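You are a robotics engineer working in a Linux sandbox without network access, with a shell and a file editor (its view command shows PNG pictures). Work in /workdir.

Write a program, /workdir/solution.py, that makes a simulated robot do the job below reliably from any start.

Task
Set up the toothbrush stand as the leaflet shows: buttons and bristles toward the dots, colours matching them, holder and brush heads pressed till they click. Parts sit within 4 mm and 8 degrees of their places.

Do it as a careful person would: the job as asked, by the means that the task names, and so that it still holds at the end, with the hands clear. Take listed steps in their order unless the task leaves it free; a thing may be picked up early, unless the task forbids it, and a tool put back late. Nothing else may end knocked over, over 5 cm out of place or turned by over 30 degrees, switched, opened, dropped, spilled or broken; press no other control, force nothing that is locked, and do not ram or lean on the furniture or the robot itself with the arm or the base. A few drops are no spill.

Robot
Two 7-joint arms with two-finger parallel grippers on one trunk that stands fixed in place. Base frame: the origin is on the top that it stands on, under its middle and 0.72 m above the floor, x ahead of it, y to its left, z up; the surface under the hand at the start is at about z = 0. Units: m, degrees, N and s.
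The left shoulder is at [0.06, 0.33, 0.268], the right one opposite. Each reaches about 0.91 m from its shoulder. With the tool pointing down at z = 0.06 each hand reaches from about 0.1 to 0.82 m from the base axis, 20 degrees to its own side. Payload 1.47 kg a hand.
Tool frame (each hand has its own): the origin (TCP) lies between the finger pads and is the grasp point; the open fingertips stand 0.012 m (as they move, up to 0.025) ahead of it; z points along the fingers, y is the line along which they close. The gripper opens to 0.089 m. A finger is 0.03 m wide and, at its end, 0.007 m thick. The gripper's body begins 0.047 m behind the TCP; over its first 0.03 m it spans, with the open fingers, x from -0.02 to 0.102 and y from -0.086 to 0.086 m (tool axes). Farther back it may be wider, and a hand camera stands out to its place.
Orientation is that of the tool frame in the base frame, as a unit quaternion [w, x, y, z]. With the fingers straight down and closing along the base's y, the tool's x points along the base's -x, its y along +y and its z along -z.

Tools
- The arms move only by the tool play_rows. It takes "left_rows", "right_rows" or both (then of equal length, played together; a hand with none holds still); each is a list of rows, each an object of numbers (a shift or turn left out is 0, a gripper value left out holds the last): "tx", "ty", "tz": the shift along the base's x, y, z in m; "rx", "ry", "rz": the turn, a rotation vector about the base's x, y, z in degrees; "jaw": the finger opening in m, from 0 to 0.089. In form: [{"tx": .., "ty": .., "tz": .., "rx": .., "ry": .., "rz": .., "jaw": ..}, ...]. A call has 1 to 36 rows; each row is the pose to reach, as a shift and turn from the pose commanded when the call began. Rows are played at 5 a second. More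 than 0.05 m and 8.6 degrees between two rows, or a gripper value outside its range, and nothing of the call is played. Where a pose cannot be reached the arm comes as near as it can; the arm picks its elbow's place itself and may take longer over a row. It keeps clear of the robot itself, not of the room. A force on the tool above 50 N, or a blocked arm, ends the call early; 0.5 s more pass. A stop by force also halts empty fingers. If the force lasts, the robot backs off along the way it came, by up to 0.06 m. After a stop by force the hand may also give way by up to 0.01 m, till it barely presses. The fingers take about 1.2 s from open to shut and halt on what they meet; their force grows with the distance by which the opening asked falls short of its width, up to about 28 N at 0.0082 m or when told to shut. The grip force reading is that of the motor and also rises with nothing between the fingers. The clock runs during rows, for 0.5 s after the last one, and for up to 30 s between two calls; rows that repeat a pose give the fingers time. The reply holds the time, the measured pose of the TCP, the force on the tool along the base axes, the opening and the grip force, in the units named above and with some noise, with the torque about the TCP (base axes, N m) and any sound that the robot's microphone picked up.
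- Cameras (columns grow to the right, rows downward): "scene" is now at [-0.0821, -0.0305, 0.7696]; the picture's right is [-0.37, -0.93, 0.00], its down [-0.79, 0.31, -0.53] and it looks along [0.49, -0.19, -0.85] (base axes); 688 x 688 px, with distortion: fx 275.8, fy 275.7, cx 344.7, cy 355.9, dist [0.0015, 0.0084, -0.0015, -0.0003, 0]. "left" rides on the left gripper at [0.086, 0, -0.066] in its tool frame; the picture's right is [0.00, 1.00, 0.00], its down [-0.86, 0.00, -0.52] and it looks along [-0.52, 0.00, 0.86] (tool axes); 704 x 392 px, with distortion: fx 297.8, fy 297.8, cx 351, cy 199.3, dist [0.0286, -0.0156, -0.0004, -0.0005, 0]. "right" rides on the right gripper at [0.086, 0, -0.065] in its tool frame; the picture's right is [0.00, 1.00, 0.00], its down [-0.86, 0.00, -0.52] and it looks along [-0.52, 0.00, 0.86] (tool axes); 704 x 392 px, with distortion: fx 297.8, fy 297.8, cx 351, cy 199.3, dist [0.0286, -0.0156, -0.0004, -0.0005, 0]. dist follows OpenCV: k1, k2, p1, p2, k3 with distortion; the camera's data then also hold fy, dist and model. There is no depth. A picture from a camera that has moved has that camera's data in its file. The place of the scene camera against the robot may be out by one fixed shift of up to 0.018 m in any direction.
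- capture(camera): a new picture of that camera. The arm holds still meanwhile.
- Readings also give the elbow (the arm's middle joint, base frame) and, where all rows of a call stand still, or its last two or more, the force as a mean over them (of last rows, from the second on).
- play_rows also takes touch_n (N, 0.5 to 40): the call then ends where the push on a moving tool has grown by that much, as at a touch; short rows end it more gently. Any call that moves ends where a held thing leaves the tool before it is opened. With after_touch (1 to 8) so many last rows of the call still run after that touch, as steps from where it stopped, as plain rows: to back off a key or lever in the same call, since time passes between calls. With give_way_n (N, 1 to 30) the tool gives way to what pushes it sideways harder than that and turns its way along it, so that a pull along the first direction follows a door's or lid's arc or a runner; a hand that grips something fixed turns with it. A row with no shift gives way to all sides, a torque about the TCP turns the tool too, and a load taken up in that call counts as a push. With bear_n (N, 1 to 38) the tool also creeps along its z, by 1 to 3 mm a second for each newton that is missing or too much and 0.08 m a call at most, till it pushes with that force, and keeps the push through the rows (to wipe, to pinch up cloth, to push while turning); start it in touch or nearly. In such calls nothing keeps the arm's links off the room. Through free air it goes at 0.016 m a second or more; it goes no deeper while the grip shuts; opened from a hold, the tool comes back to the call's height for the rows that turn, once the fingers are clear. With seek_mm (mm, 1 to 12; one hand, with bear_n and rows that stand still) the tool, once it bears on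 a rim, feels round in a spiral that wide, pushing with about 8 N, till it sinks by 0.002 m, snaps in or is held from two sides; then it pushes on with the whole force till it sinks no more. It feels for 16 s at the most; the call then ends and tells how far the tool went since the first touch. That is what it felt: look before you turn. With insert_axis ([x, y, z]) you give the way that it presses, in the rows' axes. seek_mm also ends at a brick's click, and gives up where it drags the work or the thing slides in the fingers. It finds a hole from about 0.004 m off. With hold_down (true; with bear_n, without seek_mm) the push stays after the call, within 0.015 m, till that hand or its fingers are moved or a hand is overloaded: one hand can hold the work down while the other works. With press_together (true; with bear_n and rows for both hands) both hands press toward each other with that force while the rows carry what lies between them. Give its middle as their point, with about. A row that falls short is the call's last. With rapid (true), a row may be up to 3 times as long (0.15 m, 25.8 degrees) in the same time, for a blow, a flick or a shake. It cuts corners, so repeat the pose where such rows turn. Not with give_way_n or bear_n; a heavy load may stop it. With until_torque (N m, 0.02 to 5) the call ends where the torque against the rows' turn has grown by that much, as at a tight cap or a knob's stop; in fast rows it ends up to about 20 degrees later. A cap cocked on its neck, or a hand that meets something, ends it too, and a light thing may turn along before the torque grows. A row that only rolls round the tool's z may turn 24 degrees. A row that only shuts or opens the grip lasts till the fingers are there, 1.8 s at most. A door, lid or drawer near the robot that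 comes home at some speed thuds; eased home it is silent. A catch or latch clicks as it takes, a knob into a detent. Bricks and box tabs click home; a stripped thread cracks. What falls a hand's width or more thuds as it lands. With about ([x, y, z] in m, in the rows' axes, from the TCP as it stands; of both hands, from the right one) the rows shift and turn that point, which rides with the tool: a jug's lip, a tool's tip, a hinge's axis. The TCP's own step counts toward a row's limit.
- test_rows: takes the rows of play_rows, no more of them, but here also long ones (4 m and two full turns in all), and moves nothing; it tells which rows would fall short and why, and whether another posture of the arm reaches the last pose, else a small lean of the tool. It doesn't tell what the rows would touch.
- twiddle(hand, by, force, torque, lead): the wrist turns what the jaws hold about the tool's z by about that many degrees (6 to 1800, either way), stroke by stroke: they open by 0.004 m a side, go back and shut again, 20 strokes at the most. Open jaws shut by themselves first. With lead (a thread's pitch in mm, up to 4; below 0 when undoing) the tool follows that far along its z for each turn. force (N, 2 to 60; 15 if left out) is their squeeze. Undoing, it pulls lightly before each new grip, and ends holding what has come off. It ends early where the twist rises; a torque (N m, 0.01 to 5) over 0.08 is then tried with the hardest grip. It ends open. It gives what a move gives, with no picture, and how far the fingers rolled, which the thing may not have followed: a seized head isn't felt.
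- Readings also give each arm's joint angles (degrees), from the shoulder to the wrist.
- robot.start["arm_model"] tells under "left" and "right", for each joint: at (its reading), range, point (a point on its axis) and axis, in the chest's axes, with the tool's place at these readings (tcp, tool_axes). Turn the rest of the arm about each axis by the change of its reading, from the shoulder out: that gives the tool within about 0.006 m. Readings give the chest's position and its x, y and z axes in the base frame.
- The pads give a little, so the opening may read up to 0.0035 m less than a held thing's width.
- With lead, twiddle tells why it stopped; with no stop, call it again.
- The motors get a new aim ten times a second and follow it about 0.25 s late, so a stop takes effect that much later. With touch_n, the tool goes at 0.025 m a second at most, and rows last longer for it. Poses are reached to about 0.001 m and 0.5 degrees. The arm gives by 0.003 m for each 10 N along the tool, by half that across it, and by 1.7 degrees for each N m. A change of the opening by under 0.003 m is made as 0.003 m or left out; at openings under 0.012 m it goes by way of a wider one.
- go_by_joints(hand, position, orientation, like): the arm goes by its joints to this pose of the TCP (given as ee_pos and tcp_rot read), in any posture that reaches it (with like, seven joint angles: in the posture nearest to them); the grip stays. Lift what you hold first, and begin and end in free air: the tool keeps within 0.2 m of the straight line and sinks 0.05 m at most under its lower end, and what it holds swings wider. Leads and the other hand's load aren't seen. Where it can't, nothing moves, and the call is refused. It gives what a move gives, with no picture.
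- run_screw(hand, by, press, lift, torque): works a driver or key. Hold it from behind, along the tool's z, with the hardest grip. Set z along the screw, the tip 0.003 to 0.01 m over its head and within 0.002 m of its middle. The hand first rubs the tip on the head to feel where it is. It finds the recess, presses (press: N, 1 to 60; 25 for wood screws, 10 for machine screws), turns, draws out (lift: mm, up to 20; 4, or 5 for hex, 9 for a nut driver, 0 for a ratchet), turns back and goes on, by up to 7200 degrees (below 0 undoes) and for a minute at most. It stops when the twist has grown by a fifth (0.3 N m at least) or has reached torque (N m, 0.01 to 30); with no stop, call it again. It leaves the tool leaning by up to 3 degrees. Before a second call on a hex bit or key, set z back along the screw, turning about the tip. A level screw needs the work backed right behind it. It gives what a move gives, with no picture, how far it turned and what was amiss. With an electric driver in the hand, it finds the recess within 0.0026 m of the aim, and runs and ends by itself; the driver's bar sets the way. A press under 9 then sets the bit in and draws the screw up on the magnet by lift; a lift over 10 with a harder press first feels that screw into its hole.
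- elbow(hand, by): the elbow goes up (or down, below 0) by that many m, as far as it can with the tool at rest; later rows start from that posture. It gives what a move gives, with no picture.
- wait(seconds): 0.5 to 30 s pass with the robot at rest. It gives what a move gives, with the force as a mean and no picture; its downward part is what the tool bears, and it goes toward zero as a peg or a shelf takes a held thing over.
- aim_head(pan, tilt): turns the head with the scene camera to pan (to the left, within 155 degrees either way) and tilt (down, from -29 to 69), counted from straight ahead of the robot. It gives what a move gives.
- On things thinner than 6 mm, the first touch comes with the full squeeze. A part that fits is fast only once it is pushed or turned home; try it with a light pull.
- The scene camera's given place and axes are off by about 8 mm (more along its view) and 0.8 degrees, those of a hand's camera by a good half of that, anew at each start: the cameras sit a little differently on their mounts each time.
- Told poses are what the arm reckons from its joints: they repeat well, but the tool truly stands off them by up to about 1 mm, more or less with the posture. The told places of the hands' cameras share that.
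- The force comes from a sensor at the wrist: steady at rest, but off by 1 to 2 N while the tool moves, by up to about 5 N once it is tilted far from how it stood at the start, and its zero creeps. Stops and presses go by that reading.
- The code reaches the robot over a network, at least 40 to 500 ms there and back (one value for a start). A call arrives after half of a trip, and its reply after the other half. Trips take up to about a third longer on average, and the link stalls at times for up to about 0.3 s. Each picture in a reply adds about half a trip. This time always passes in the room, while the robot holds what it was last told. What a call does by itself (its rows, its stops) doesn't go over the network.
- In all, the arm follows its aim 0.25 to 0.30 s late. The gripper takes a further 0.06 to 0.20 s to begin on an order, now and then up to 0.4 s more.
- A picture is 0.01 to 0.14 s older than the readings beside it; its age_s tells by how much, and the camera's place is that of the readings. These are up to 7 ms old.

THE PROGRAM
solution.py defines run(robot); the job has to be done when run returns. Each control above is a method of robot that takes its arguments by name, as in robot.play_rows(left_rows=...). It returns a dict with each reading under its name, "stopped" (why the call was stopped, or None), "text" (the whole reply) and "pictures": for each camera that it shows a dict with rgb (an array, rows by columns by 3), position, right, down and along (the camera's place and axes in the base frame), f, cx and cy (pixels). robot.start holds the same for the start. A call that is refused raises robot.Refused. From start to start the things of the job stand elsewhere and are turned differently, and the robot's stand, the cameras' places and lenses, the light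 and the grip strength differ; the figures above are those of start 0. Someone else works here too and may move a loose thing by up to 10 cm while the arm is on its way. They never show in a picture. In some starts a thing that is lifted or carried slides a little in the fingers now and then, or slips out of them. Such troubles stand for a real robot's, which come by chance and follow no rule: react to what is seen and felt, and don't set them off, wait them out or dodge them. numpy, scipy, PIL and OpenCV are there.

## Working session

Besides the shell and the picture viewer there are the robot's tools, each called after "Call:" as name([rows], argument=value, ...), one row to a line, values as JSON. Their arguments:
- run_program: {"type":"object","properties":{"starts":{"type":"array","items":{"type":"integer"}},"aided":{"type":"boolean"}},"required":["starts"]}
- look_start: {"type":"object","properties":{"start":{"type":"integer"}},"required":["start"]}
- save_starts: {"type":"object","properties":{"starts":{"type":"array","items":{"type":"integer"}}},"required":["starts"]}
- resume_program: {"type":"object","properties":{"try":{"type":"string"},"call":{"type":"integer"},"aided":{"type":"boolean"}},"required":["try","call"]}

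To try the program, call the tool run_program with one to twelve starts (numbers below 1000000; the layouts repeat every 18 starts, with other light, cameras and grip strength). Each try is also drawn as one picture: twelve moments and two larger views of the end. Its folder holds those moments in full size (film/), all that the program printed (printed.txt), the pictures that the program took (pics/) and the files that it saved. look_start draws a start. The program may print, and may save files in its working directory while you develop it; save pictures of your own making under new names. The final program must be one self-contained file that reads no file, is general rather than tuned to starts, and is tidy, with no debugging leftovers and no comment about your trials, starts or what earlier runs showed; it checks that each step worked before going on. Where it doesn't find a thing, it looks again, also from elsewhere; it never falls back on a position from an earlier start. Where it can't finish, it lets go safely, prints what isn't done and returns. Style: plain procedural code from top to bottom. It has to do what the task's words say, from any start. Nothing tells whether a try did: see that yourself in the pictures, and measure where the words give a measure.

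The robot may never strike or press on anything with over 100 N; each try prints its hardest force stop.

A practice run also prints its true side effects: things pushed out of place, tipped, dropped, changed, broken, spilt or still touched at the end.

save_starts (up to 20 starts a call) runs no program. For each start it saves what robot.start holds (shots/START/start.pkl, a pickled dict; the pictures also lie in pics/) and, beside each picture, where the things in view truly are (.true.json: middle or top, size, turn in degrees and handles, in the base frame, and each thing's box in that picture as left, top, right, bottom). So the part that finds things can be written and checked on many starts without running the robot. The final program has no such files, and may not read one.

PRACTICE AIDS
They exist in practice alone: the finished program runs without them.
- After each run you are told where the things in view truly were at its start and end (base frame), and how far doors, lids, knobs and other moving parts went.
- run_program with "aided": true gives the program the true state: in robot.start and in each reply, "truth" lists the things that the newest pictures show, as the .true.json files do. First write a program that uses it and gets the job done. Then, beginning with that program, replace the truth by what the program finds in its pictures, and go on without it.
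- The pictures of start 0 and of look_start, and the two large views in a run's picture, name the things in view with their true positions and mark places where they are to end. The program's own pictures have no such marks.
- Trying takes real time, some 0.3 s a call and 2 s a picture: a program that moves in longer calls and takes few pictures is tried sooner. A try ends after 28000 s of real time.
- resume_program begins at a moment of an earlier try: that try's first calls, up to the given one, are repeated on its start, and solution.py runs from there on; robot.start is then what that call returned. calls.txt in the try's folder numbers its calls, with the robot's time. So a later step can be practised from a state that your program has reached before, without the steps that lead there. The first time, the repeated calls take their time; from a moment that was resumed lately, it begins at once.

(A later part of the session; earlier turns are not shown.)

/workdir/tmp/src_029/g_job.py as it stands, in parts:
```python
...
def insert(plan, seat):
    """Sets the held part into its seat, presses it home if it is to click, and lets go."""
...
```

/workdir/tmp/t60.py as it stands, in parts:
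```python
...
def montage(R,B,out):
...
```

Call:
run_program(starts=[139,140,143,144,149,151,153,156,159,165,170,172])

```text
start 139: the program ran to its end; ended at 1649 s after 926 calls; force stops 0; side effects: none; picture: runs/029_start139/film.png
truly, at the start (base frame, m): toothbrush base middle [0.3, -0.195, 0.013], turned -45.0 degrees; toothbrush handle middle [0.444, -0.306, 0.07], turned -36.0 degrees; colour ring middle [0.214, -0.257, 0.004], turned -57.0 degrees; bristle cover middle [0.25, 0.157, 0.013], turned -137.0 degrees; toothbrush handle middle [0.543, -0.309, 0.07], turned -72.0 degrees; colour ring middle [0.073, -0.148, 0.004], turned 171.0 degrees; bristle cover middle [0.281, -0.041, 0.013], turned -112.0 degrees; toothbrush handle middle [0.513, -0.401, 0.07], turned -64.0 degrees; colour ring middle [0.109, 0.229, 0.004], turned -78.0 degrees; bristle cover middle [0.034, 0.109, 0.013], turned -25.0 degrees; toothbrush handle middle [0.513, -0.484, 0.07], turned -25.0 degrees; colour ring middle [0.124, -0.018, 0.012], turned -169.0 degrees; bristle cover middle [0.133, -0.195, 0.013], turned 5.0 degrees; tooth tumbler middle [0.274, -0.365, 0.038], turned -117.0 degrees; mint paste tube middle [0.589, -0.441, 0.056], turned 164.0 degrees; sand timer middle [0.604, -0.313, 0.038], turned 46.0 degrees
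truly, at the end (base frame, m): toothbrush base middle [0.3, -0.195, 0.013], turned -45.0 degrees; toothbrush handle middle [0.301, -0.235, 0.078], turned -44.0 degrees; colour ring middle [0.218, -0.154, 0.127], turned 56.0 degrees; bristle cover middle [0.217, -0.156, 0.188], turned 136.0 degrees; toothbrush handle middle [0.218, -0.154, 0.078], turned -45.0 degrees; colour ring middle [0.26, -0.194, 0.127], turned 118.0 degrees; bristle cover middle [0.258, -0.197, 0.188], turned 135.0 degrees; toothbrush handle middle [0.26, -0.194, 0.078], turned -44.0 degrees; bristle cover middle [0.299, -0.237, 0.188], turned -45.0 degrees; toothbrush handle middle [0.342, -0.276, 0.078], turned -45.0 degrees; colour ring middle [0.342, -0.276, 0.127], turned 129.0 degrees; bristle cover middle [0.339, -0.278, 0.188], turned -45.0 degrees; tooth tumbler middle [0.267, -0.118, 0.054], turned -57.0 degrees; mint paste tube middle [0.342, -0.192, 0.082], turned 135.0 degrees; sand timer middle [0.378, -0.227, 0.058], turned 52.0 degrees; toothbrush head middle [0.258, -0.196, 0.165], turned -45.0 degrees
the fingers did not get down to the red cover
The toothbrush stand is set up.

start 140: the program ran to its end; ended at 1291 s after 747 calls; force stops 0; side effects: none; picture: runs/029_start140/film.png
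truly, at the start (base frame, m): toothbrush base middle [0.368, -0.261, 0.013], turned -40.0 degrees; toothbrush handle middle [0.477, -0.405, 0.07], turned -28.0 degrees; colour ring middle [0.11, -0.102, 0.004], turned 125.0 degrees; bristle cover middle [0.464, -0.17, 0.013], turned 159.0 degrees; toothbrush handle middle [0.526, -0.484, 0.07], turned -89.0 degrees; colour ring middle [0.17, -0.144, 0.004], turned -120.0 degrees; bristle cover middle [0.274, -0.318, 0.013], turned 129.0 degrees; toothbrush handle middle [0.592, -0.439, 0.07], turned -20.0 degrees; colour ring middle [0.295, 0.03, 0.004], turned -177.0 degrees; bristle cover middle [0.018, -0.094, 0.013], turned 136.0 degrees; toothbrush handle middle [0.466, -0.51, 0.07], turned -12.0 degrees; colour ring middle [0.229, 0.06, 0.004], turned -124.0 degrees; bristle cover middle [0.172, 0.114, 0.013], turned 11.0 degrees; tooth tumbler middle [0.543, -0.349, 0.038], turned -59.0 degrees; mint paste tube middle [0.673, -0.527, 0.056], turned 139.0 degrees; sand timer middle [0.681, -0.441, 0.038], turned 104.0 degrees
truly, at the end (base frame, m): toothbrush base middle [0.368, -0.261, 0.013], turned -40.0 degrees; toothbrush handle middle [0.328, -0.264, 0.078], turned -42.0 degrees; colour ring middle [0.284, -0.227, 0.127], turned 72.0 degrees; bristle cover middle [0.282, -0.229, 0.188], turned 140.0 degrees; toothbrush handle middle [0.283, -0.227, 0.078], turned -41.0 degrees; colour ring middle [0.328, -0.264, 0.127], turned -164.0 degrees; bristle cover middle [0.326, -0.267, 0.188], turned 144.0 degrees; toothbrush handle middle [0.372, -0.301, 0.078], turned -41.0 degrees; colour ring middle [0.372, -0.302, 0.127], turned 130.0 degrees; bristle cover middle [0.37, -0.305, 0.188], turned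 140.0 degrees; toothbrush handle middle [0.417, -0.338, 0.078], turned -41.0 degrees; colour ring middle [0.416, -0.339, 0.127], turned 165.0 degrees; bristle cover middle [0.415, -0.341, 0.188], turned -40.0 degrees; tooth tumbler middle [0.329, -0.187, 0.054], turned -25.0 degrees; mint paste tube middle [0.41, -0.256, 0.082], turned 139.0 degrees; sand timer middle [0.448, -0.288, 0.058], turned 124.0 degrees
The toothbrush stand is set up.

start 143: the program ran to its end; ended at 1473 s after 924 calls; force stops 0; side effects: none; picture: runs/029_start143/film.png
truly, at the start (base frame, m): toothbrush base middle [0.378, 0.272, 0.013], turned -131.0 degrees; toothbrush handle middle [0.277, 0.123, 0.07], turned -123.0 degrees; colour ring middle [0.603, 0.585, 0.004], turned 154.0 degrees; bristle cover middle [0.402, 0.58, 0.013], turned 133.0 degrees; toothbrush handle middle [0.247, 0.029, 0.07], turned -144.0 degrees; colour ring middle [0.55, 0.275, 0.004], turned 39.0 degrees; toothbrush handle middle [0.078, 0.106, 0.07], turned -167.0 degrees; colour ring middle [0.292, 0.366, 0.004], turned -44.0 degrees; bristle cover middle [0.486, 0.611, 0.013], turned 34.0 degrees; toothbrush handle middle [0.184, 0.039, 0.07], turned -175.0 degrees; colour ring middle [0.437, 0.444, 0.004], turned 174.0 degrees; bristle cover middle [0.439, 0.536, 0.013], turned 6.0 degrees; tooth tumbler middle [0.333, 0.053, 0.038], turned -124.0 degrees; mint paste tube middle [0.221, -0.057, 0.056], turned 106.0 degrees; sand timer middle [0.107, -0.108, 0.038], turned -167.0 degrees; toothbrush head middle [0.663, 0.467, 0.042], turned -135.0 degrees
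truly, at the end (base frame, m): toothbrush base middle [0.378, 0.272, 0.013], turned -131.0 degrees; toothbrush handle middle [0.3, 0.225, 0.078], turned -132.0 degrees; colour ring middle [0.415, 0.356, 0.127], turned 127.0 degrees; bristle cover middle [0.412, 0.358, 0.188], turned 49.0 degrees; toothbrush handle middle [0.414, 0.356, 0.078], turned -131.0 degrees; colour ring middle [0.376, 0.312, 0.127], turned 41.0 degrees; bristle cover middle [0.374, 0.314, 0.188], turned 49.0 degrees; toothbrush handle middle [0.338, 0.269, 0.078], turned -132.0 degrees; colour ring middle [0.338, 0.268, 0.127], turned -69.0 degrees; bristle cover middle [0.335, 0.271, 0.188], turned -132.0 degrees; toothbrush handle middle [0.376, 0.312, 0.078], turned -133.0 degrees; colour ring middle [0.299, 0.226, 0.127], turned 111.0 degrees; bristle cover middle [0.297, 0.227, 0.188], turned -131.0 degrees; tooth tumbler middle [0.453, 0.311, 0.054], turned -76.0 degrees; mint paste tube middle [0.383, 0.231, 0.082], turned -131.0 degrees; sand timer middle [0.351, 0.193, 0.058], turned -105.0 degrees
the purple ring slipped out of the fingers
the left hand was stopped on its way
The toothbrush stand is set up.

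start 144: the program ran to its end; ended at 1315 s after 835 calls; force stops 0; side effects: none; picture: runs/029_start144/film.png
truly, at the start (base frame, m): toothbrush base middle [0.264, -0.261, 0.013], turned 45.0 degrees; toothbrush handle middle [0.425, -0.28, 0.07], turned -43.0 degrees; colour ring middle [0.128, -0.12, 0.004], turned -154.0 degrees; bristle cover middle [0.342, 0.106, 0.013], turned -66.0 degrees; toothbrush handle middle [0.418, -0.448, 0.07], turned -51.0 degrees; colour ring middle [0.075, -0.146, 0.004], turned 169.0 degrees; bristle cover middle [0.409, -0.14, 0.013], turned -44.0 degrees; toothbrush handle middle [0.64, -0.343, 0.07], turned -13.0 degrees; colour ring middle [0.173, -0.152, 0.004], turned -30.0 degrees; bristle cover middle [0.142, 0.115, 0.013], turned 174.0 degrees; toothbrush handle middle [0.608, -0.434, 0.07], turned -40.0 degrees; colour ring middle [0.356, -0.083, 0.004], turned -17.0 degrees; bristle cover middle [0.49, -0.197, 0.013], turned 122.0 degrees; tooth tumbler middle [0.5, -0.342, 0.038], turned 130.0 degrees; mint paste tube middle [0.701, -0.389, 0.056], turned -174.0 degrees; sand timer middle [0.347, -0.525, 0.038], turned 142.0 degrees
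truly, at the end (base frame, m): toothbrush base middle [0.264, -0.261, 0.013], turned 45.0 degrees; toothbrush handle middle [0.346, -0.219, 0.078], turned 42.0 degrees; colour ring middle [0.224, -0.342, 0.127], turned 130.0 degrees; bristle cover middle [0.225, -0.344, 0.188], turned -135.0 degrees; toothbrush handle middle [0.305, -0.26, 0.078], turned 43.0 degrees; colour ring middle [0.264, -0.301, 0.127], turned 87.0 degrees; bristle cover middle [0.268, -0.304, 0.188], turned 45.0 degrees; toothbrush handle middle [0.264, -0.302, 0.078], turned 43.0 degrees; colour ring middle [0.305, -0.26, 0.127], turned -75.0 degrees; bristle cover middle [0.308, -0.263, 0.188], turned 45.0 degrees; toothbrush handle middle [0.223, -0.342, 0.078], turned 44.0 degrees; colour ring middle [0.346, -0.219, 0.127], turned -31.0 degrees; bristle cover middle [0.349, -0.222, 0.188], turned -135.0 degrees; tooth tumbler middle [0.188, -0.294, 0.054], turned 159.0 degrees; mint paste tube middle [0.263, -0.219, 0.082], turned -136.0 degrees; sand timer middle [0.298, -0.184, 0.058], turned -148.0 degrees
The toothbrush stand is set up.

start 149: the program ran to its end; ended at 1501 s after 828 calls; force stops 0; side effects: none; picture: runs/029_start149/film.png
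truly, at the start (base frame, m): toothbrush base middle [0.367, -0.283, 0.013], turned 137.0 degrees; toothbrush handle middle [0.478, -0.422, 0.07], turned -28.0 degrees; colour ring middle [0.36, 0.093, 0.004], turned -16.0 degrees; bristle cover middle [0.092, -0.25, 0.013], turned 166.0 degrees; toothbrush handle middle [0.434, -0.452, 0.07], turned -41.0 degrees; colour ring middle [0.09, 0.05, 0.004], turned 90.0 degrees; bristle cover middle [0.084, -0.109, 0.013], turned 123.0 degrees; toothbrush handle middle [0.546, -0.379, 0.07], turned -61.0 degrees; colour ring middle [0.29, -0.022, 0.004], turned 152.0 degrees; bristle cover middle [0.323, -0.38, 0.013], turned -93.0 degrees; toothbrush handle middle [0.581, -0.521, 0.07], turned -76.0 degrees; colour ring middle [0.218, -0.288, 0.004], turned 61.0 degrees; bristle cover middle [0.256, 0.035, 0.013], turned -75.0 degrees; tooth tumbler middle [0.794, -0.422, 0.038], turned -153.0 degrees; mint paste tube middle [0.691, -0.376, 0.056], turned 90.0 degrees; sand timer middle [0.44, -0.207, 0.038], turned 159.0 degrees
truly, at the end (base frame, m): toothbrush base middle [0.367, -0.283, 0.013], turned 137.0 degrees; toothbrush handle middle [0.45, -0.321, 0.078], turned 138.0 degrees; colour ring middle [0.45, -0.321, 0.127], turned -77.0 degrees; bristle cover middle [0.452, -0.319, 0.188], turned 137.0 degrees; toothbrush handle middle [0.365, -0.243, 0.078], turned 137.0 degrees; colour ring middle [0.408, -0.283, 0.127], turned 13.0 degrees; bristle cover middle [0.411, -0.279, 0.188], turned 137.0 degrees; toothbrush handle middle [0.322, -0.203, 0.078], turned 138.0 degrees; colour ring middle [0.365, -0.243, 0.127], turned 113.0 degrees; bristle cover middle [0.367, -0.24, 0.188], turned -43.0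 degrees; toothbrush handle middle [0.407, -0.282, 0.078], turned 136.0 degrees; colour ring middle [0.322, -0.203, 0.127], turned 152.0 degrees; bristle cover middle [0.326, -0.201, 0.188], turned -43.0 degrees; tooth tumbler middle [0.403, -0.358, 0.054], turned -151.0 degrees; mint paste tube middle [0.325, -0.286, 0.082], turned 136.0 degrees; sand timer middle [0.289, -0.252, 0.058], turned 160.0 degrees
The toothbrush stand is set up.

start 151: the program ran to its end; ended at 1323 s after 784 calls; force stops 0; side effects: none; picture: runs/029_start151/film.png
truly, at the start (base frame, m): toothbrush base middle [0.371, 0.265, 0.013], turned -135.0 degrees; toothbrush handle middle [0.168, 0.165, 0.07], turned -114.0 degrees; colour ring middle [0.437, 0.564, 0.004], turned 149.0 degrees; bristle cover middle [0.684, 0.308, 0.013], turned 25.0 degrees; toothbrush handle middle [0.259, 0.048, 0.07], turned -112.0 degrees; colour ring middle [0.712, 0.432, 0.004], turned 117.0 degrees; bristle cover middle [0.394, 0.548, 0.013], turned 151.0 degrees; toothbrush handle middle [0.233, 0.13, 0.07], turned -129.0 degrees; colour ring middle [0.206, 0.308, 0.004], turned -158.0 degrees; bristle cover middle [0.727, 0.382, 0.013], turned -112.0 degrees; toothbrush handle middle [0.155, 0.079, 0.07], turned -121.0 degrees; colour ring middle [0.774, 0.484, 0.004], turned 23.0 degrees; bristle cover middle [0.399, 0.128, 0.013], turned -41.0 degrees; tooth tumbler middle [0.226, -0.08, 0.038], turned -41.0 degrees; mint paste tube middle [0.095, 0.231, 0.056], turned -174.0 degrees; sand timer middle [0.3, -0.031, 0.038], turned 77.0 degrees
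truly, at the end (base frame, m): toothbrush base middle [0.371, 0.265, 0.013], turned -135.0 degrees; toothbrush handle middle [0.29, 0.224, 0.078], turned -135.0 degrees; colour ring middle [0.413, 0.346, 0.127], turned 126.0 degrees; bristle cover middle [0.411, 0.349, 0.188], turned -135.0 degrees; toothbrush handle middle [0.372, 0.306, 0.078], turned -135.0 degrees; colour ring middle [0.373, 0.306, 0.127], turned 108.0 degrees; bristle cover middle [0.37, 0.308, 0.188], turned 45.0 degrees; toothbrush handle middle [0.413, 0.347, 0.078], turned -135.0 degrees; colour ring middle [0.332, 0.265, 0.127], turned -174.0 degrees; bristle cover middle [0.329, 0.267, 0.188], turned -135.0 degrees; toothbrush handle middle [0.331, 0.265, 0.078], turned -136.0 degrees; colour ring middle [0.291, 0.223, 0.127], turned -12.0 degrees; bristle cover middle [0.288, 0.226, 0.188], turned -135.0 degrees; tooth tumbler middle [0.449, 0.299, 0.054], turned 19.0 degrees; mint paste tube middle [0.373, 0.223, 0.082], turned 45.0 degrees; sand timer middle [0.338, 0.188, 0.058], turned 111.0 degrees
The toothbrush stand is set up.

start 153: the program ran to its end; ended at 1112 s after 738 calls; force stops 0; side effects: none; picture: runs/029_start153/film.png
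truly, at the start (base frame, m): toothbrush base middle [0.388, 0.254, 0.013], turned -135.0 degrees; toothbrush handle middle [0.29, 0.075, 0.07], turned -147.0 degrees; colour ring middle [0.717, 0.407, 0.004], turned -125.0 degrees; bristle cover middle [0.704, 0.513, 0.013], turned 169.0 degrees; toothbrush handle middle [0.232, 0.117, 0.07], turned -133.0 degrees; colour ring middle [0.644, 0.38, 0.004], turned -36.0 degrees; bristle cover middle [0.489, 0.54, 0.013], turned -103.0 degrees; toothbrush handle middle [0.278, -0.028, 0.07], turned -153.0 degrees; bristle cover middle [0.301, 0.42, 0.013], turned -37.0 degrees; toothbrush handle middle [0.073, 0.035, 0.07], turned -165.0 degrees; colour ring middle [0.557, 0.623, 0.004], turned -88.0 degrees; bristle cover middle [0.379, 0.592, 0.013], turned -156.0 degrees; tooth tumbler middle [0.162, 0.144, 0.038], turned -76.0 degrees; mint paste tube middle [0.201, -0.032, 0.056], turned 122.0 degrees; sand timer middle [0.198, 0.271, 0.038], turned -48.0 degrees; toothbrush head middle [0.662, 0.476, 0.042], turned -136.0 degrees
truly, at the end (base frame, m): toothbrush base middle [0.388, 0.254, 0.013], turned -135.0 degrees; toothbrush handle middle [0.43, 0.335, 0.078], turned -135.0 degrees; colour ring middle [0.43, 0.335, 0.127], turned -124.0 degrees; bristle cover middle [0.428, 0.338, 0.188], turned -135.0 degrees; toothbrush handle middle [0.348, 0.253, 0.078], turned -135.0 degrees; colour ring middle [0.39, 0.294, 0.127], turned -46.0 degrees; bristle cover middle [0.387, 0.296, 0.188], turned -135.0 degrees; toothbrush handle middle [0.389, 0.294, 0.078], turned -134.0 degrees; colour ring middle [0.348, 0.252, 0.127], turned 176.0 degrees; bristle cover middle [0.347, 0.255, 0.188], turned -135.0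 degrees; toothbrush handle middle [0.308, 0.212, 0.078], turned -134.0 degrees; colour ring middle [0.308, 0.211, 0.127], turned -139.0 degrees; bristle cover middle [0.306, 0.215, 0.188], turned -135.0 degrees; tooth tumbler middle [0.466, 0.287, 0.054], turned -15.0 degrees; mint paste tube middle [0.39, 0.212, 0.082], turned -135.0 degrees; sand timer middle [0.356, 0.176, 0.058], turned -57.0 degrees
The toothbrush stand is set up.

start 156: the program ran to its end; ended at 1284 s after 808 calls; force stops 0; side effects: none; picture: runs/029_start156/film.png
truly, at the start (base frame, m): toothbrush base middle [0.262, -0.37, 0.013], turned -46.0 degrees; toothbrush handle middle [0.485, -0.368, 0.07], turned -66.0 degrees; colour ring middle [0.342, -0.263, 0.004], turned 123.0 degrees; bristle cover middle [0.124, -0.265, 0.013], turned 110.0 degrees; toothbrush handle middle [0.437, -0.439, 0.07], turned -69.0 degrees; colour ring middle [0.376, -0.082, 0.004], turned -51.0 degrees; bristle cover middle [0.44, -0.224, 0.013], turned -41.0 degrees; toothbrush handle middle [0.643, -0.387, 0.07], turned -66.0 degrees; colour ring middle [0.372, -0.324, 0.004], turned 124.0 degrees; bristle cover middle [0.204, -0.125, 0.013], turned 45.0 degrees; toothbrush handle middle [0.634, -0.509, 0.07], turned -23.0 degrees; colour ring middle [0.364, 0.095, 0.004], turned -78.0 degrees; bristle cover middle [0.279, -0.195, 0.013], turned 157.0 degrees; tooth tumbler middle [0.535, -0.468, 0.038], turned 21.0 degrees; mint paste tube middle [0.459, -0.302, 0.056], turned -72.0 degrees; sand timer middle [0.565, -0.312, 0.038], turned 133.0 degrees
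truly, at the end (base frame, m): toothbrush base middle [0.262, -0.37, 0.013], turned -46.0 degrees; toothbrush handle middle [0.181, -0.327, 0.078], turned -49.0 degrees; colour ring middle [0.182, -0.327, 0.127], turned 113.0 degrees; bristle cover middle [0.179, -0.329, 0.188], turned -45.0 degrees; toothbrush handle middle [0.263, -0.41, 0.078], turned -46.0 degrees; colour ring middle [0.222, -0.369, 0.127], turned -99.0 degrees; bristle cover middle [0.219, -0.371, 0.188], turned -45.0 degrees; toothbrush handle middle [0.303, -0.452, 0.078], turned -46.0 degrees; colour ring middle [0.263, -0.41, 0.127], turned 100.0 degrees; bristle cover middle [0.261, -0.413, 0.188], turned -46.0 degrees; toothbrush handle middle [0.222, -0.369, 0.078], turned -47.0 degrees; colour ring middle [0.303, -0.451, 0.127], turned -166.0 degrees; bristle cover middle [0.301, -0.455, 0.188], turned 134.0 degrees; tooth tumbler middle [0.23, -0.292, 0.054], turned 20.0 degrees; mint paste tube middle [0.303, -0.368, 0.082], turned -46.0 degrees; sand timer middle [0.339, -0.403, 0.058], turned 119.0 degrees
the right hand was stopped on its way
The toothbrush stand is set up.

start 159: the program ran to its end; ended at 1352 s after 833 calls; force stops 0; side effects: none; picture: runs/029_start159/film.png
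truly, at the start (base frame, m): toothbrush base middle [0.382, -0.268, 0.013], turned -43.0 degrees; toothbrush handle middle [0.542, -0.358, 0.07], turned -56.0 degrees; colour ring middle [0.119, 0.066, 0.004], turned 50.0 degrees; bristle cover middle [0.208, -0.261, 0.013], turned -174.0 degrees; toothbrush handle middle [0.601, -0.384, 0.07], turned -70.0 degrees; colour ring middle [0.141, -0.235, 0.004], turned -114.0 degrees; bristle cover middle [0.318, 0.079, 0.013], turned -106.0 degrees; toothbrush handle middle [0.571, -0.422, 0.07], turned -54.0 degrees; colour ring middle [0.118, -0.005, 0.012], turned 76.0 degrees; bristle cover middle [0.077, -0.072, 0.013], turned 44.0 degrees; toothbrush handle middle [0.652, -0.499, 0.07], turned -41.0 degrees; colour ring middle [-0.007, -0.16, 0.004], turned -54.0 degrees; bristle cover middle [0.438, -0.183, 0.013], turned -11.0 degrees; tooth tumbler middle [0.515, -0.452, 0.038], turned -136.0 degrees; mint paste tube middle [0.359, -0.576, 0.056], turned -154.0 degrees; sand timer middle [0.625, -0.533, 0.038], turned -29.0 degrees
truly, at the end (base frame, m): toothbrush base middle [0.382, -0.268, 0.013], turned -43.0 degrees; toothbrush handle middle [0.342, -0.268, 0.078], turned -42.0 degrees; colour ring middle [0.3, -0.228, 0.127], turned -1.0 degrees; bristle cover middle [0.298, -0.231, 0.188], turned 137.0 degrees; toothbrush handle middle [0.3, -0.228, 0.078], turned -44.0 degrees; colour ring middle [0.342, -0.269, 0.127], turned -167.0 degrees; bristle cover middle [0.341, -0.271, 0.188], turned 137.0 degrees; toothbrush handle middle [0.385, -0.308, 0.078], turned -43.0 degrees; colour ring middle [0.385, -0.308, 0.127], turned 28.0 degrees; bristle cover middle [0.383, -0.31, 0.188], turned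 136.0 degrees; toothbrush handle middle [0.427, -0.348, 0.078], turned -44.0 degrees; colour ring middle [0.426, -0.347, 0.127], turned -100.0 degrees; bristle cover middle [0.424, -0.351, 0.188], turned -43.0 degrees; tooth tumbler middle [0.347, -0.191, 0.054], turned -45.0 degrees; mint paste tube middle [0.423, -0.264, 0.082], turned 136.0 degrees; sand timer middle [0.46, -0.298, 0.058], turned -8.0 degrees
the blue cover is not where it was
The toothbrush stand is set up.

start 165: the program ran to its end; ended at 1541 s after 997 calls; force stops 0; side effects: none; picture: runs/029_start165/film.png
truly, at the start (base frame, m): toothbrush base middle [0.345, -0.308, 0.013], turned 136.0 degrees; toothbrush handle middle [0.162, -0.213, 0.07], turned 118.0 degrees; colour ring middle [0.504, -0.231, 0.004], turned 66.0 degrees; bristle cover middle [0.629, -0.632, 0.013], turned -25.0 degrees; toothbrush handle middle [0.219, -0.159, 0.07], turned 138.0 degrees; colour ring middle [0.488, -0.185, 0.004], turned -19.0 degrees; bristle cover middle [0.254, -0.394, 0.013], turned 10.0 degrees; toothbrush handle middle [0.125, -0.028, 0.07], turned 129.0 degrees; colour ring middle [0.382, -0.181, 0.004], turned -67.0 degrees; bristle cover middle [0.596, -0.279, 0.013], turned 75.0 degrees; toothbrush handle middle [0.139, 0.042, 0.07], turned 98.0 degrees; colour ring middle [0.665, -0.598, 0.004], turned -154.0 degrees; bristle cover middle [0.622, -0.36, 0.013], turned 90.0 degrees; tooth tumbler middle [0.29, -0.017, 0.038], turned 111.0 degrees; mint paste tube middle [0.033, -0.129, 0.056], turned 68.0 degrees; sand timer middle [-0.093, -0.127, 0.038], turned 105.0 degrees
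truly, at the end (base frame, m): toothbrush base middle [0.345, -0.308, 0.013], turned 136.0 degrees; toothbrush handle middle [0.344, -0.268, 0.078], turned 137.0 degrees; colour ring middle [0.428, -0.348, 0.127], turned 56.0 degrees; bristle cover middle [0.431, -0.345, 0.188], turned -44.0 degrees; toothbrush handle middle [0.428, -0.348, 0.078], turned 137.0 degrees; colour ring middle [0.386, -0.308, 0.127], turned -29.0 degrees; bristle cover middle [0.389, -0.305, 0.188], turned -43.0 degrees; toothbrush handle middle [0.301, -0.228, 0.078], turned 138.0 degrees; colour ring middle [0.344, -0.267, 0.127], turned -85.0 degrees; bristle cover middle [0.346, -0.265, 0.188], turned 136.0 degrees; toothbrush handle middle [0.386, -0.308, 0.078], turned 137.0 degrees; colour ring middle [0.301, -0.228, 0.127], turned -103.0 degrees; bristle cover middle [0.304, -0.226, 0.188], turned 137.0 degrees; tooth tumbler middle [0.38, -0.384, 0.054], turned 52.0 degrees; mint paste tube middle [0.303, -0.311, 0.082], turned -43.0 degrees; sand timer middle [0.268, -0.276, 0.058], turned -136.0 degrees
there is no free way for the left hand
the tumbler is not where it was
the right hand was stopped on its way
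The toothbrush stand is set up.

start 170: the program ran to its end; ended at 4382 s after 2326 calls; force stops 0; side effects: none; picture: runs/029_start170/film.png
truly, at the start (base frame, m): toothbrush base middle [0.346, -0.31, 0.013], turned -147.0 degrees; toothbrush handle middle [0.573, -0.291, 0.07], turned -66.0 degrees; colour ring middle [0.149, -0.241, 0.004], turned -90.0 degrees; bristle cover middle [-0.032, -0.246, 0.013], turned -6.0 degrees; toothbrush handle middle [0.616, -0.349, 0.07], turned -76.0 degrees; colour ring middle [0.294, -0.159, 0.004], turned 89.0 degrees; bristle cover middle [0.342, 0.044, 0.013], turned -108.0 degrees; toothbrush handle middle [0.558, -0.419, 0.07], turned -50.0 degrees; colour ring middle [0.272, 0.166, 0.004], turned 41.0 degrees; bristle cover middle [0.061, -0.093, 0.013], turned 49.0 degrees; toothbrush handle middle [0.624, -0.527, 0.07], turned -26.0 degrees; colour ring middle [-0.041, -0.162, 0.004], turned 36.0 degrees; bristle cover middle [0.186, -0.183, 0.013], turned 29.0 degrees; tooth tumbler middle [0.714, -0.468, 0.038], turned -73.0 degrees; mint paste tube middle [0.38, -0.497, 0.056], turned 177.0 degrees; sand timer middle [0.443, -0.583, 0.038], turned -161.0 degrees
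truly, at the end (base frame, m): toothbrush base middle [0.346, -0.31, 0.013], turned -147.0 degrees; toothbrush handle middle [0.354, -0.271, 0.078], turned -146.0 degrees; colour ring middle [0.404, -0.239, 0.127], turned -114.0 degrees; bristle cover middle [-0.032, -0.246, 0.013], turned -6.0 degrees; toothbrush handle middle [0.404, -0.239, 0.078], turned -142.0 degrees; colour ring middle [0.354, -0.271, 0.127], turned 71.0 degrees; bristle cover middle [0.342, 0.044, 0.013], turned -108.0 degrees; toothbrush handle middle [0.258, -0.334, 0.078], turned -142.0 degrees; colour ring middle [0.307, -0.303, 0.127], turned -48.0 degrees; bristle cover middle [0.061, -0.093, 0.013], turned 49.0 degrees; toothbrush handle middle [0.307, -0.302, 0.078], turned -145.0 degrees; colour ring middle [0.258, -0.334, 0.127], turned -8.0 degrees; bristle cover middle [0.186, -0.183, 0.013], turned 29.0 degrees; tooth tumbler middle [0.429, -0.294, 0.054], turned -53.0 degrees; mint paste tube middle [0.339, -0.351, 0.082], turned -147.0 degrees; sand timer middle [0.298, -0.379, 0.058], turned -135.0 degrees
the head doesn't click
the head doesn't click
the head doesn't click
the head doesn't click
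the head doesn't click
the head doesn't click
the head has slid too far in the fingers to be pressed
the head doesn't click
the head doesn't click
the head has slid too far in the fingers to be pressed
the fingers did not get down to the handle
the handle is not where it was
the handle is not where it was
Not done: yellow ring, head, blue cover, red cover, yellow cover, purple cover

start 172: the program ran to its end; ended at 1400 s after 789 calls; force stops 0; side effects: none; picture: runs/029_start172/film.png
truly, at the start (base frame, m): toothbrush base middle [0.385, 0.278, 0.013], turned -134.0 degrees; toothbrush handle middle [0.355, 0.078, 0.07], turned -125.0 degrees; colour ring middle [0.718, 0.317, 0.004], turned -175.0 degrees; bristle cover middle [0.508, 0.238, 0.013], turned -161.0 degrees; toothbrush handle middle [0.274, 0.126, 0.07], turned -148.0 degrees; colour ring middle [0.353, 0.429, 0.004], turned -119.0 degrees; bristle cover middle [0.321, 0.371, 0.013], turned -5.0 degrees; toothbrush handle middle [0.272, -0.045, 0.07], turned -153.0 degrees; colour ring middle [0.634, 0.344, 0.004], turned 0.0 degrees; bristle cover middle [0.524, 0.551, 0.013], turned 150.0 degrees; toothbrush handle middle [0.098, 0.033, 0.07], turned -126.0 degrees; colour ring middle [0.546, 0.452, 0.012], turned -90.0 degrees; bristle cover middle [0.214, 0.263, 0.013], turned 94.0 degrees; tooth tumbler middle [0.272, 0.413, 0.038], turned 141.0 degrees; mint paste tube middle [0.223, 0.073, 0.056], turned 24.0 degrees; toothbrush head middle [0.673, 0.491, 0.042], turned -145.0 degrees
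truly, at the end (base frame, m): toothbrush base middle [0.386, 0.278, 0.013], turned -134.0 degrees; toothbrush handle middle [0.386, 0.318, 0.078], turned -134.0 degrees; colour ring middle [0.427, 0.359, 0.127], turned -169.0 degrees; bristle cover middle [0.425, 0.361, 0.188], turned 46.0 degrees; toothbrush handle middle [0.305, 0.235, 0.078], turned -135.0 degrees; colour ring middle [0.386, 0.318, 0.127], turned -137.0 degrees; bristle cover middle [0.384, 0.32, 0.188], turned -135.0 degrees; toothbrush handle middle [0.427, 0.359, 0.078], turned -135.0 degrees; colour ring middle [0.345, 0.277, 0.127], turned -16.0 degrees; bristle cover middle [0.344, 0.279, 0.188], turned 46.0 degrees; toothbrush handle middle [0.346, 0.277, 0.078], turned -135.0 degrees; colour ring middle [0.305, 0.235, 0.127], turned -111.0 degrees; bristle cover middle [0.302, 0.238, 0.188], turned 46.0 degrees; tooth tumbler middle [0.463, 0.312, 0.054], turned 113.0 degrees; mint paste tube middle [0.388, 0.236, 0.082], turned 45.0 degrees; sand timer middle [0.354, 0.2, 0.058], turned 23.0 degrees
the fingers did not get down to the timer
The toothbrush stand is set up.
```

```bash
cd /workdir; cmp solution.py tmp/final_029.py && echo same; wc -l solution.py; cat tmp/t61.py; cat tmp/t60.py; ls runs | tail -20
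```

```text
same
1931 solution.py
import sys; sys.path.insert(0,'tmp')
from t60 import montage
B={127:(.366,.19,44),128:(.288,.293,136),130:(.287,.344,-45),132:(.382,.255,-127),135:(.388,.254,-135),137:(.328,.395,-46),138:(.262,-.37,-46),141:(.382,-.268,-43),142:(.315,.357,-131),147:(.344,-.308,136),152:(.346,-.31,-147),154:(.386,.278,-134)}
montage('027',B,'tmp/a.png')
import sys,json; sys.path.insert(0,'dev')
from off import *
B={120:(.262,-.37,-46),121:(.3,-.195,-44),122:(.368,-.261,-40),123:(.382,-.268,-43),124:(.315,.357,-131),125:(.378,.272,-131),126:(.264,-.261,45),129:(.345,-.308,136),131:(.367,-.283,137),133:(.371,.265,-135),134:(.346,-.31,-147),136:(.385,.278,-134)}
def montage(R,B,out):
  ims=[]
  for s,(x,y,yaw) in B.items():
    fs=sorted([f for f in glob.glob(f'runs/{R}_start{s}/pics/*.json') if '/000_' not in f],key=lambda x:int(os.path.basename(x).split('_')[0]))[-3:]
    pose=(np.array([x,y,0]),turn('z',yaw)); best=[]
    for f in fs:
        p=json.load(open(f)); eye=put(invert(pose),np.array(p['position'])); best.append((eye[1]/np.linalg.norm(eye),f,p))
    _,f,p=min(best,key=lambda b:b[0]); im=cv2.imread(f[:-5]+'.png')
    ax=np.array([p['right'],p['down'],p['along']]); c=put(pose,box_corners(mm(-125,-66,0),mm(125,66,26))); c=np.vstack([c,put(pose,np.array([mm(-90,-28,205),mm(90,-28,205)]))])
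    l=(c-p['position'])@ax.T; uv=l[:,:2]/l[:,2:]*p['f']+[p['cx'],p['cy']]
    lo=np.maximum(uv.min(0)-12,0).astype(int); hi=(uv.max(0)+12).astype(int); cr=im[lo[1]:hi[1],lo[0]:hi[0]]
    k=min(396/cr.shape[1],380/cr.shape[0]); cr=cv2.resize(cr,None,fx=k,fy=k,interpolation=cv2.INTER_CUBIC); T=np.zeros((380,396,3),np.uint8); T[:cr.shape[0],:cr.shape[1]]=cr[:380,:396]
    cv2.putText(T,str(s),(4,18),0,.6,(0,255,255),2); ims.append(T)
  pack(ims,out)
if __name__=='__main__': montage('025',B,'tmp/a.png')
027_start154
028_start118
028_start133
028_start136
028_start138
028_start154
028_start64
028_start82
029_start139
029_start140
029_start143
029_start144
029_start149
029_start151
029_start153
029_start156
029_start159
029_start165
029_start170
029_start172
```

```bash
cd /workdir; cat runs/029_start170/printed.txt | head -120; ls runs/029_start170; cat tmp/t53.py
```

```text
the head doesn't click
the head doesn't click
the head doesn't click
the head doesn't click
the head doesn't click
the head doesn't click
the head has slid too far in the fingers to be pressed
the head doesn't click
the head doesn't click
the head has slid too far in the fingers to be pressed
the fingers did not get down to the handle
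the handle is not where it was
the handle is not where it was
Not done: yellow ring, head, blue cover, red cover, yellow cover, purple cover
calls.txt
film
film.png
pics
printed.txt
solution.py
import sys,json; sys.path.insert(0,'dev')
from off import *
run=sys.argv[1]; lo,hi=int(sys.argv[2]),int(sys.argv[3])
calls=[l.split() for l in open(f'runs/{run}/calls.txt')]
fs=sorted([f for f in glob.glob(f'runs/{run}/pics/*.json') if '/000_' not in f],key=lambda x:int(os.path.basename(x).split('_')[0]))
caps=[i for i,c in enumerate(calls) if c[3]=='capture']; prev=0
for i,f in zip(caps,fs):
    p=json.load(open(f)); h='left' if 'left' in os.path.basename(f) else 'right'
    ax=np.array([p['right'],p['down'],p['along']]).T; R=Rotation.from_matrix(ax@CAMERA[1].T).as_matrix(); pose=(np.array(p['position'])-R@CAMERA[0],R)
    s=''.join({'test_rows':'t','play_rows':'p','go_by_joints':'J'}.get(c[3],'') for c in calls[prev:i]); prev=i
    if lo<=i+1<=hi: print(i+1,calls[i][1][:-2],os.path.basename(f)[:-5].replace('ight','').replace('eft',''),(pose[0]*1000).round().astype(int),pol(h,pose),s)
```

```bash
cd /workdir; cat > tmp/t62.py <<'E'
import sys; sys.path.insert(0,'tmp')
from t60 import montage
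B={139:(.3,-.195,-45),140:(.368,-.261,-40),143:(.378,.272,-131),144:(.264,-.261,45),149:(.367,-.283,137),151:(.371,.265,-135),153:(.388,.254,-135),156:(.262,-.37,-46),159:(.382,-.268,-43),165:(.345,-.308,136),170:(.346,-.31,-147),172:(.386,.278,-134)}
montage('029',B,'tmp/a.png')
E
python tmp/t62.py; wc -l runs/029_start170/calls.txt; python tmp/t53.py 029_start170 0 2000 | tail -90
```

```text
2326 runs/029_start170/calls.txt
1303 2251 1373_r [ 440 -610  228] [ 47 -36  23 247 -15] tpJp
1308 2284 1378_r [ 423 -498  340] [ 40 -25  34  22 -15] tppp
1313 2290 1383_r [ 560 -329  341] [ 50   0  34  22 -15] tpJp
1318 2297 1388_r [ 387 -100  340] [ 40  35  34  22 -15] tpJp
1322 2302 1392_r [220  15 341] [ 38  65  34  53 -15] tpp
1327 2309 1397_r [249   0 340] [ 38  60  34 144 -15] tpJp
1334 2318 1405_r [ 468 -139  341] [ 45  25  34 180 -15] tpJpJp
1339 2324 1410_r [ 608 -377  340] [ 55  -5  34 180 -10] tpJp
1344 2330 1415_r [ 449 -554  340] [ 45 -30  34 202 -10] tpJp
1362 2379 1433_l [239 -50 359] [ 42 -65  36 266 -10] ttpptpJJJJJJJpJpp
1367 2386 1438_l [215 -93 360] [ 45 -70  36 332 -10] tpJp
1371 2390 1442_l [240  18 359] [ 36 -60  36 335   0] tpp
1389 2441 1461_r [ 151 -668  340] [ 35 -75  34  27 -10] ttpJJJJJpppJptppp
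1409 2458 1481_r [481  24 380] [ 55  40  38 277 -15] tttttttttttttppJpJp
1416 2469 1488_r [ 369 -442  300] [ 33 -20  30 180 -10] tpJpJp
1425 2481 1497_r [  98 -113  340] [ 22  80  34  51 -10] tpJpJpJp
1438 2533 1510_r [ 353 -657  178] [ 44 -48  18 137  60] tttpJpJpJpJp
1445 2546 1517_r [ 271 -690  228] [ 42 -60  23  73 -15] pptpJp
1449 2552 1521_r [ 386 -739  228] [ 52 -51  23 161 -15] tpp
1453 2558 1525_r [ 434 -625  227] [ 48 -38  23 248 -15] tpp
1459 2598 1532_r [ 422 -499  340] [ 40 -25  34  22 -15] tppJp
1464 2604 1537_r [ 560 -329  340] [ 50   0  34  22 -15] tpJp
1469 2611 1542_r [ 387 -100  340] [ 40  35  34  22 -15] tpJp
1473 2617 1546_r [220  15 340] [ 38  65  34  52 -15] tpp
1478 2624 1551_r [250   0 340] [ 38  60  34 145 -15] tpJp
1485 2632 1558_r [ 468 -139  340] [ 45  25  34 180 -15] tpJpJp
1490 2638 1563_r [ 607 -377  341] [ 55  -5  34 180 -10] tpJp
1495 2645 1568_r [ 449 -554  340] [ 45 -30  34 202 -10] tpJp
1513 2694 1586_l [238 -50 359] [ 42 -65  36 266 -10] ttpptpJJJJJJJpJpp
1518 2700 1591_l [215 -92 360] [ 45 -70  36 333 -10] tpJp
1522 2704 1595_l [241  19 359] [ 36 -60  36 335   0] tpp
1540 2755 1614_r [ 150 -668  341] [ 35 -75  34  27 -10] ttpJJJJJpppJptppp
1560 2773 1634_r [481  24 381] [ 55  40  38 277 -15] tttttttttttttppJpJp
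1567 2784 1641_r [ 369 -443  300] [ 33 -20  30 180 -10] tpJpJp
1576 2796 1650_r [  98 -113  340] [ 22  80  34  51 -10] tpJpJpJp
1589 2846 1663_r [ 365 -648  180] [ 44 -46  18 204  48] tttpJpJpJpJp
1594 2855 1668_r [ 365 -648  138] [ 44 -46  14 203  48] pppp
1602 2871 1676_r [ 303 -295  150] [ 25   8  15 250  48] tppJppp
1612 2888 1687_r [ 303 -296  189] [ 25   8  19 251  47] ppppppppp
1619 2902 1694_r [ 324 -393  289] [ 27 -13  29  74 -15] tpJpJp
1624 2909 1699_r [ 432 -332  288] [ 37   0  29 161 -15] tpJp
1629 2916 1704_r [ 372 -223  288] [ 33  19  29 246 -15] tpJp
1635 2958 1710_r [ 422 -499  340] [ 40 -25  34  22 -15] tppJp
1640 2964 1715_r [ 559 -329  340] [ 50   0  34  22 -15] tpJp
1645 2971 1720_r [ 387 -100  340] [ 40  35  34  22 -15] tpJp
1649 2978 1724_r [221  15 340] [ 38  65  34  52 -15] tpp
1654 2984 1729_r [250   0 340] [ 38  60  34 144 -15] tpJp
1661 2993 1736_r [ 468 -139  341] [ 45  25  34 180 -15] tpJpJp
1666 3000 1741_r [ 607 -377  340] [ 55  -5  34 180 -10] tpJp
1671 3007 1746_r [ 449 -555  340] [ 45 -30  34 202 -10] tpJp
1689 3056 1765_l [238 -51 359] [ 42 -65  36 266 -10] ttpptpJJJJJJJpJpp
1694 3062 1770_l [215 -93 359] [ 45 -70  36 332 -10] tpJp
1698 3066 1774_l [240  18 359] [ 36 -60  36 335   0] tpp
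1716 3117 1792_r [ 150 -667  340] [ 35 -75  34  27 -10] ttpJJJJJpppJptppp
1736 3135 1812_r [481  24 380] [ 55  40  38 277 -15] tttttttttttttppJpJp
1743 3146 1819_r [ 370 -443  300] [ 33 -20  30 180 -10] tpJpJp
1752 3158 1828_r [  98 -113  340] [ 22  80  34  51 -10] tpJpJpJp
1759 3196 1835_r [ 313 -287  227] [ 26  10  23  75 -15] tpJpJp
1764 3203 1841_r [ 387 -186  227] [ 36  24  23 161 -15] tpJp
1769 3211 1846_r [ 286 -113  227] [ 31  44  23 245 -15] tpJp
1774 3252 1851_r [ 422 -498  340] [ 40 -25  34  21 -15] tppp
1778 3257 1855_r [ 560 -329  340] [ 50   0  34  22 -15] tpp
1783 3264 1860_r [ 388 -100  340] [ 40  35  34  22 -15] tpJp
1788 3271 1865_r [220  15 340] [ 38  65  34  52 -15] tpJp
1793 3278 1870_r [249  -1 341] [ 38  60  34 144 -15] tpJp
1800 3286 1877_r [ 467 -140  340] [ 45  25  34 180 -15] tpJpJp
1805 3292 1882_r [ 608 -378  340] [ 55  -5  34 180 -10] tpJp
1810 3298 1887_r [ 449 -555  340] [ 45 -30  34 202 -10] tpJp
1828 3347 1905_l [238 -51 359] [ 42 -65  36 266 -10] ttpptpJJJJJJJpJpp
1833 3354 1910_l [215 -92 360] [ 45 -70  36 333 -10] tpJp
1837 3358 1914_l [241  19 359] [ 36 -60  36 335   0] tpp
1855 3409 1933_r [ 150 -667  340] [ 35 -75  34  27 -10] ttpJJJJJpppJptppp
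1875 3427 1953_r [481  24 380] [ 55  40  38 277 -15] tttttttttttttppJpJp
1882 3438 1960_r [ 370 -443  300] [ 33 -20  30 180 -10] tpJpJp
1891 3450 1969_r [  98 -113  340] [ 22  80  34  51 -10] tpJpJpJp
1900 3490 1978_r [ 322 -394  288] [ 27 -14  29  74 -15] tpJpJpJp
1905 3498 1983_r [ 431 -333  289] [ 37   0  29 162 -15] tpJp
1910 3505 1988_r [ 370 -224  288] [ 33  19  29 246 -15] tpJp
1916 3546 1994_r [ 422 -499  340] [ 40 -25  34  22 -15] tppJp
1921 3552 1999_r [ 559 -329  340] [ 50   0  34  22 -15] tpJp
1926 3559 2004_r [ 387 -100  340] [ 40  35  34  22 -15] tpJp
1930 3564 2008_r [220  15 341] [ 38  65  34  52 -15] tpp
1935 3572 2014_r [250  -1 341] [ 38  60  34 144 -15] tpJp
1942 3580 2021_r [ 467 -140  341] [ 45  25  34 180 -15] tpJpJp
1947 3586 2026_r [ 607 -378  340] [ 55  -5  34 180 -10] tpJp
1952 3592 2031_r [ 449 -555  340] [ 45 -30  34 202 -10] tpJp
1970 3641 2049_l [239 -51 359] [ 42 -65  36 266 -10] ttpptpJJJJJJJpJpp
1975 3648 2054_l [215 -92 359] [ 45 -70  36 332 -10] tpJp
1979 3652 2058_l [241  18 359] [ 36 -60  36 335   0] tpp
1997 3703 2076_r [ 150 -668  340] [ 35 -75  34  27 -10] ttpJJJJJpppJptppp
```

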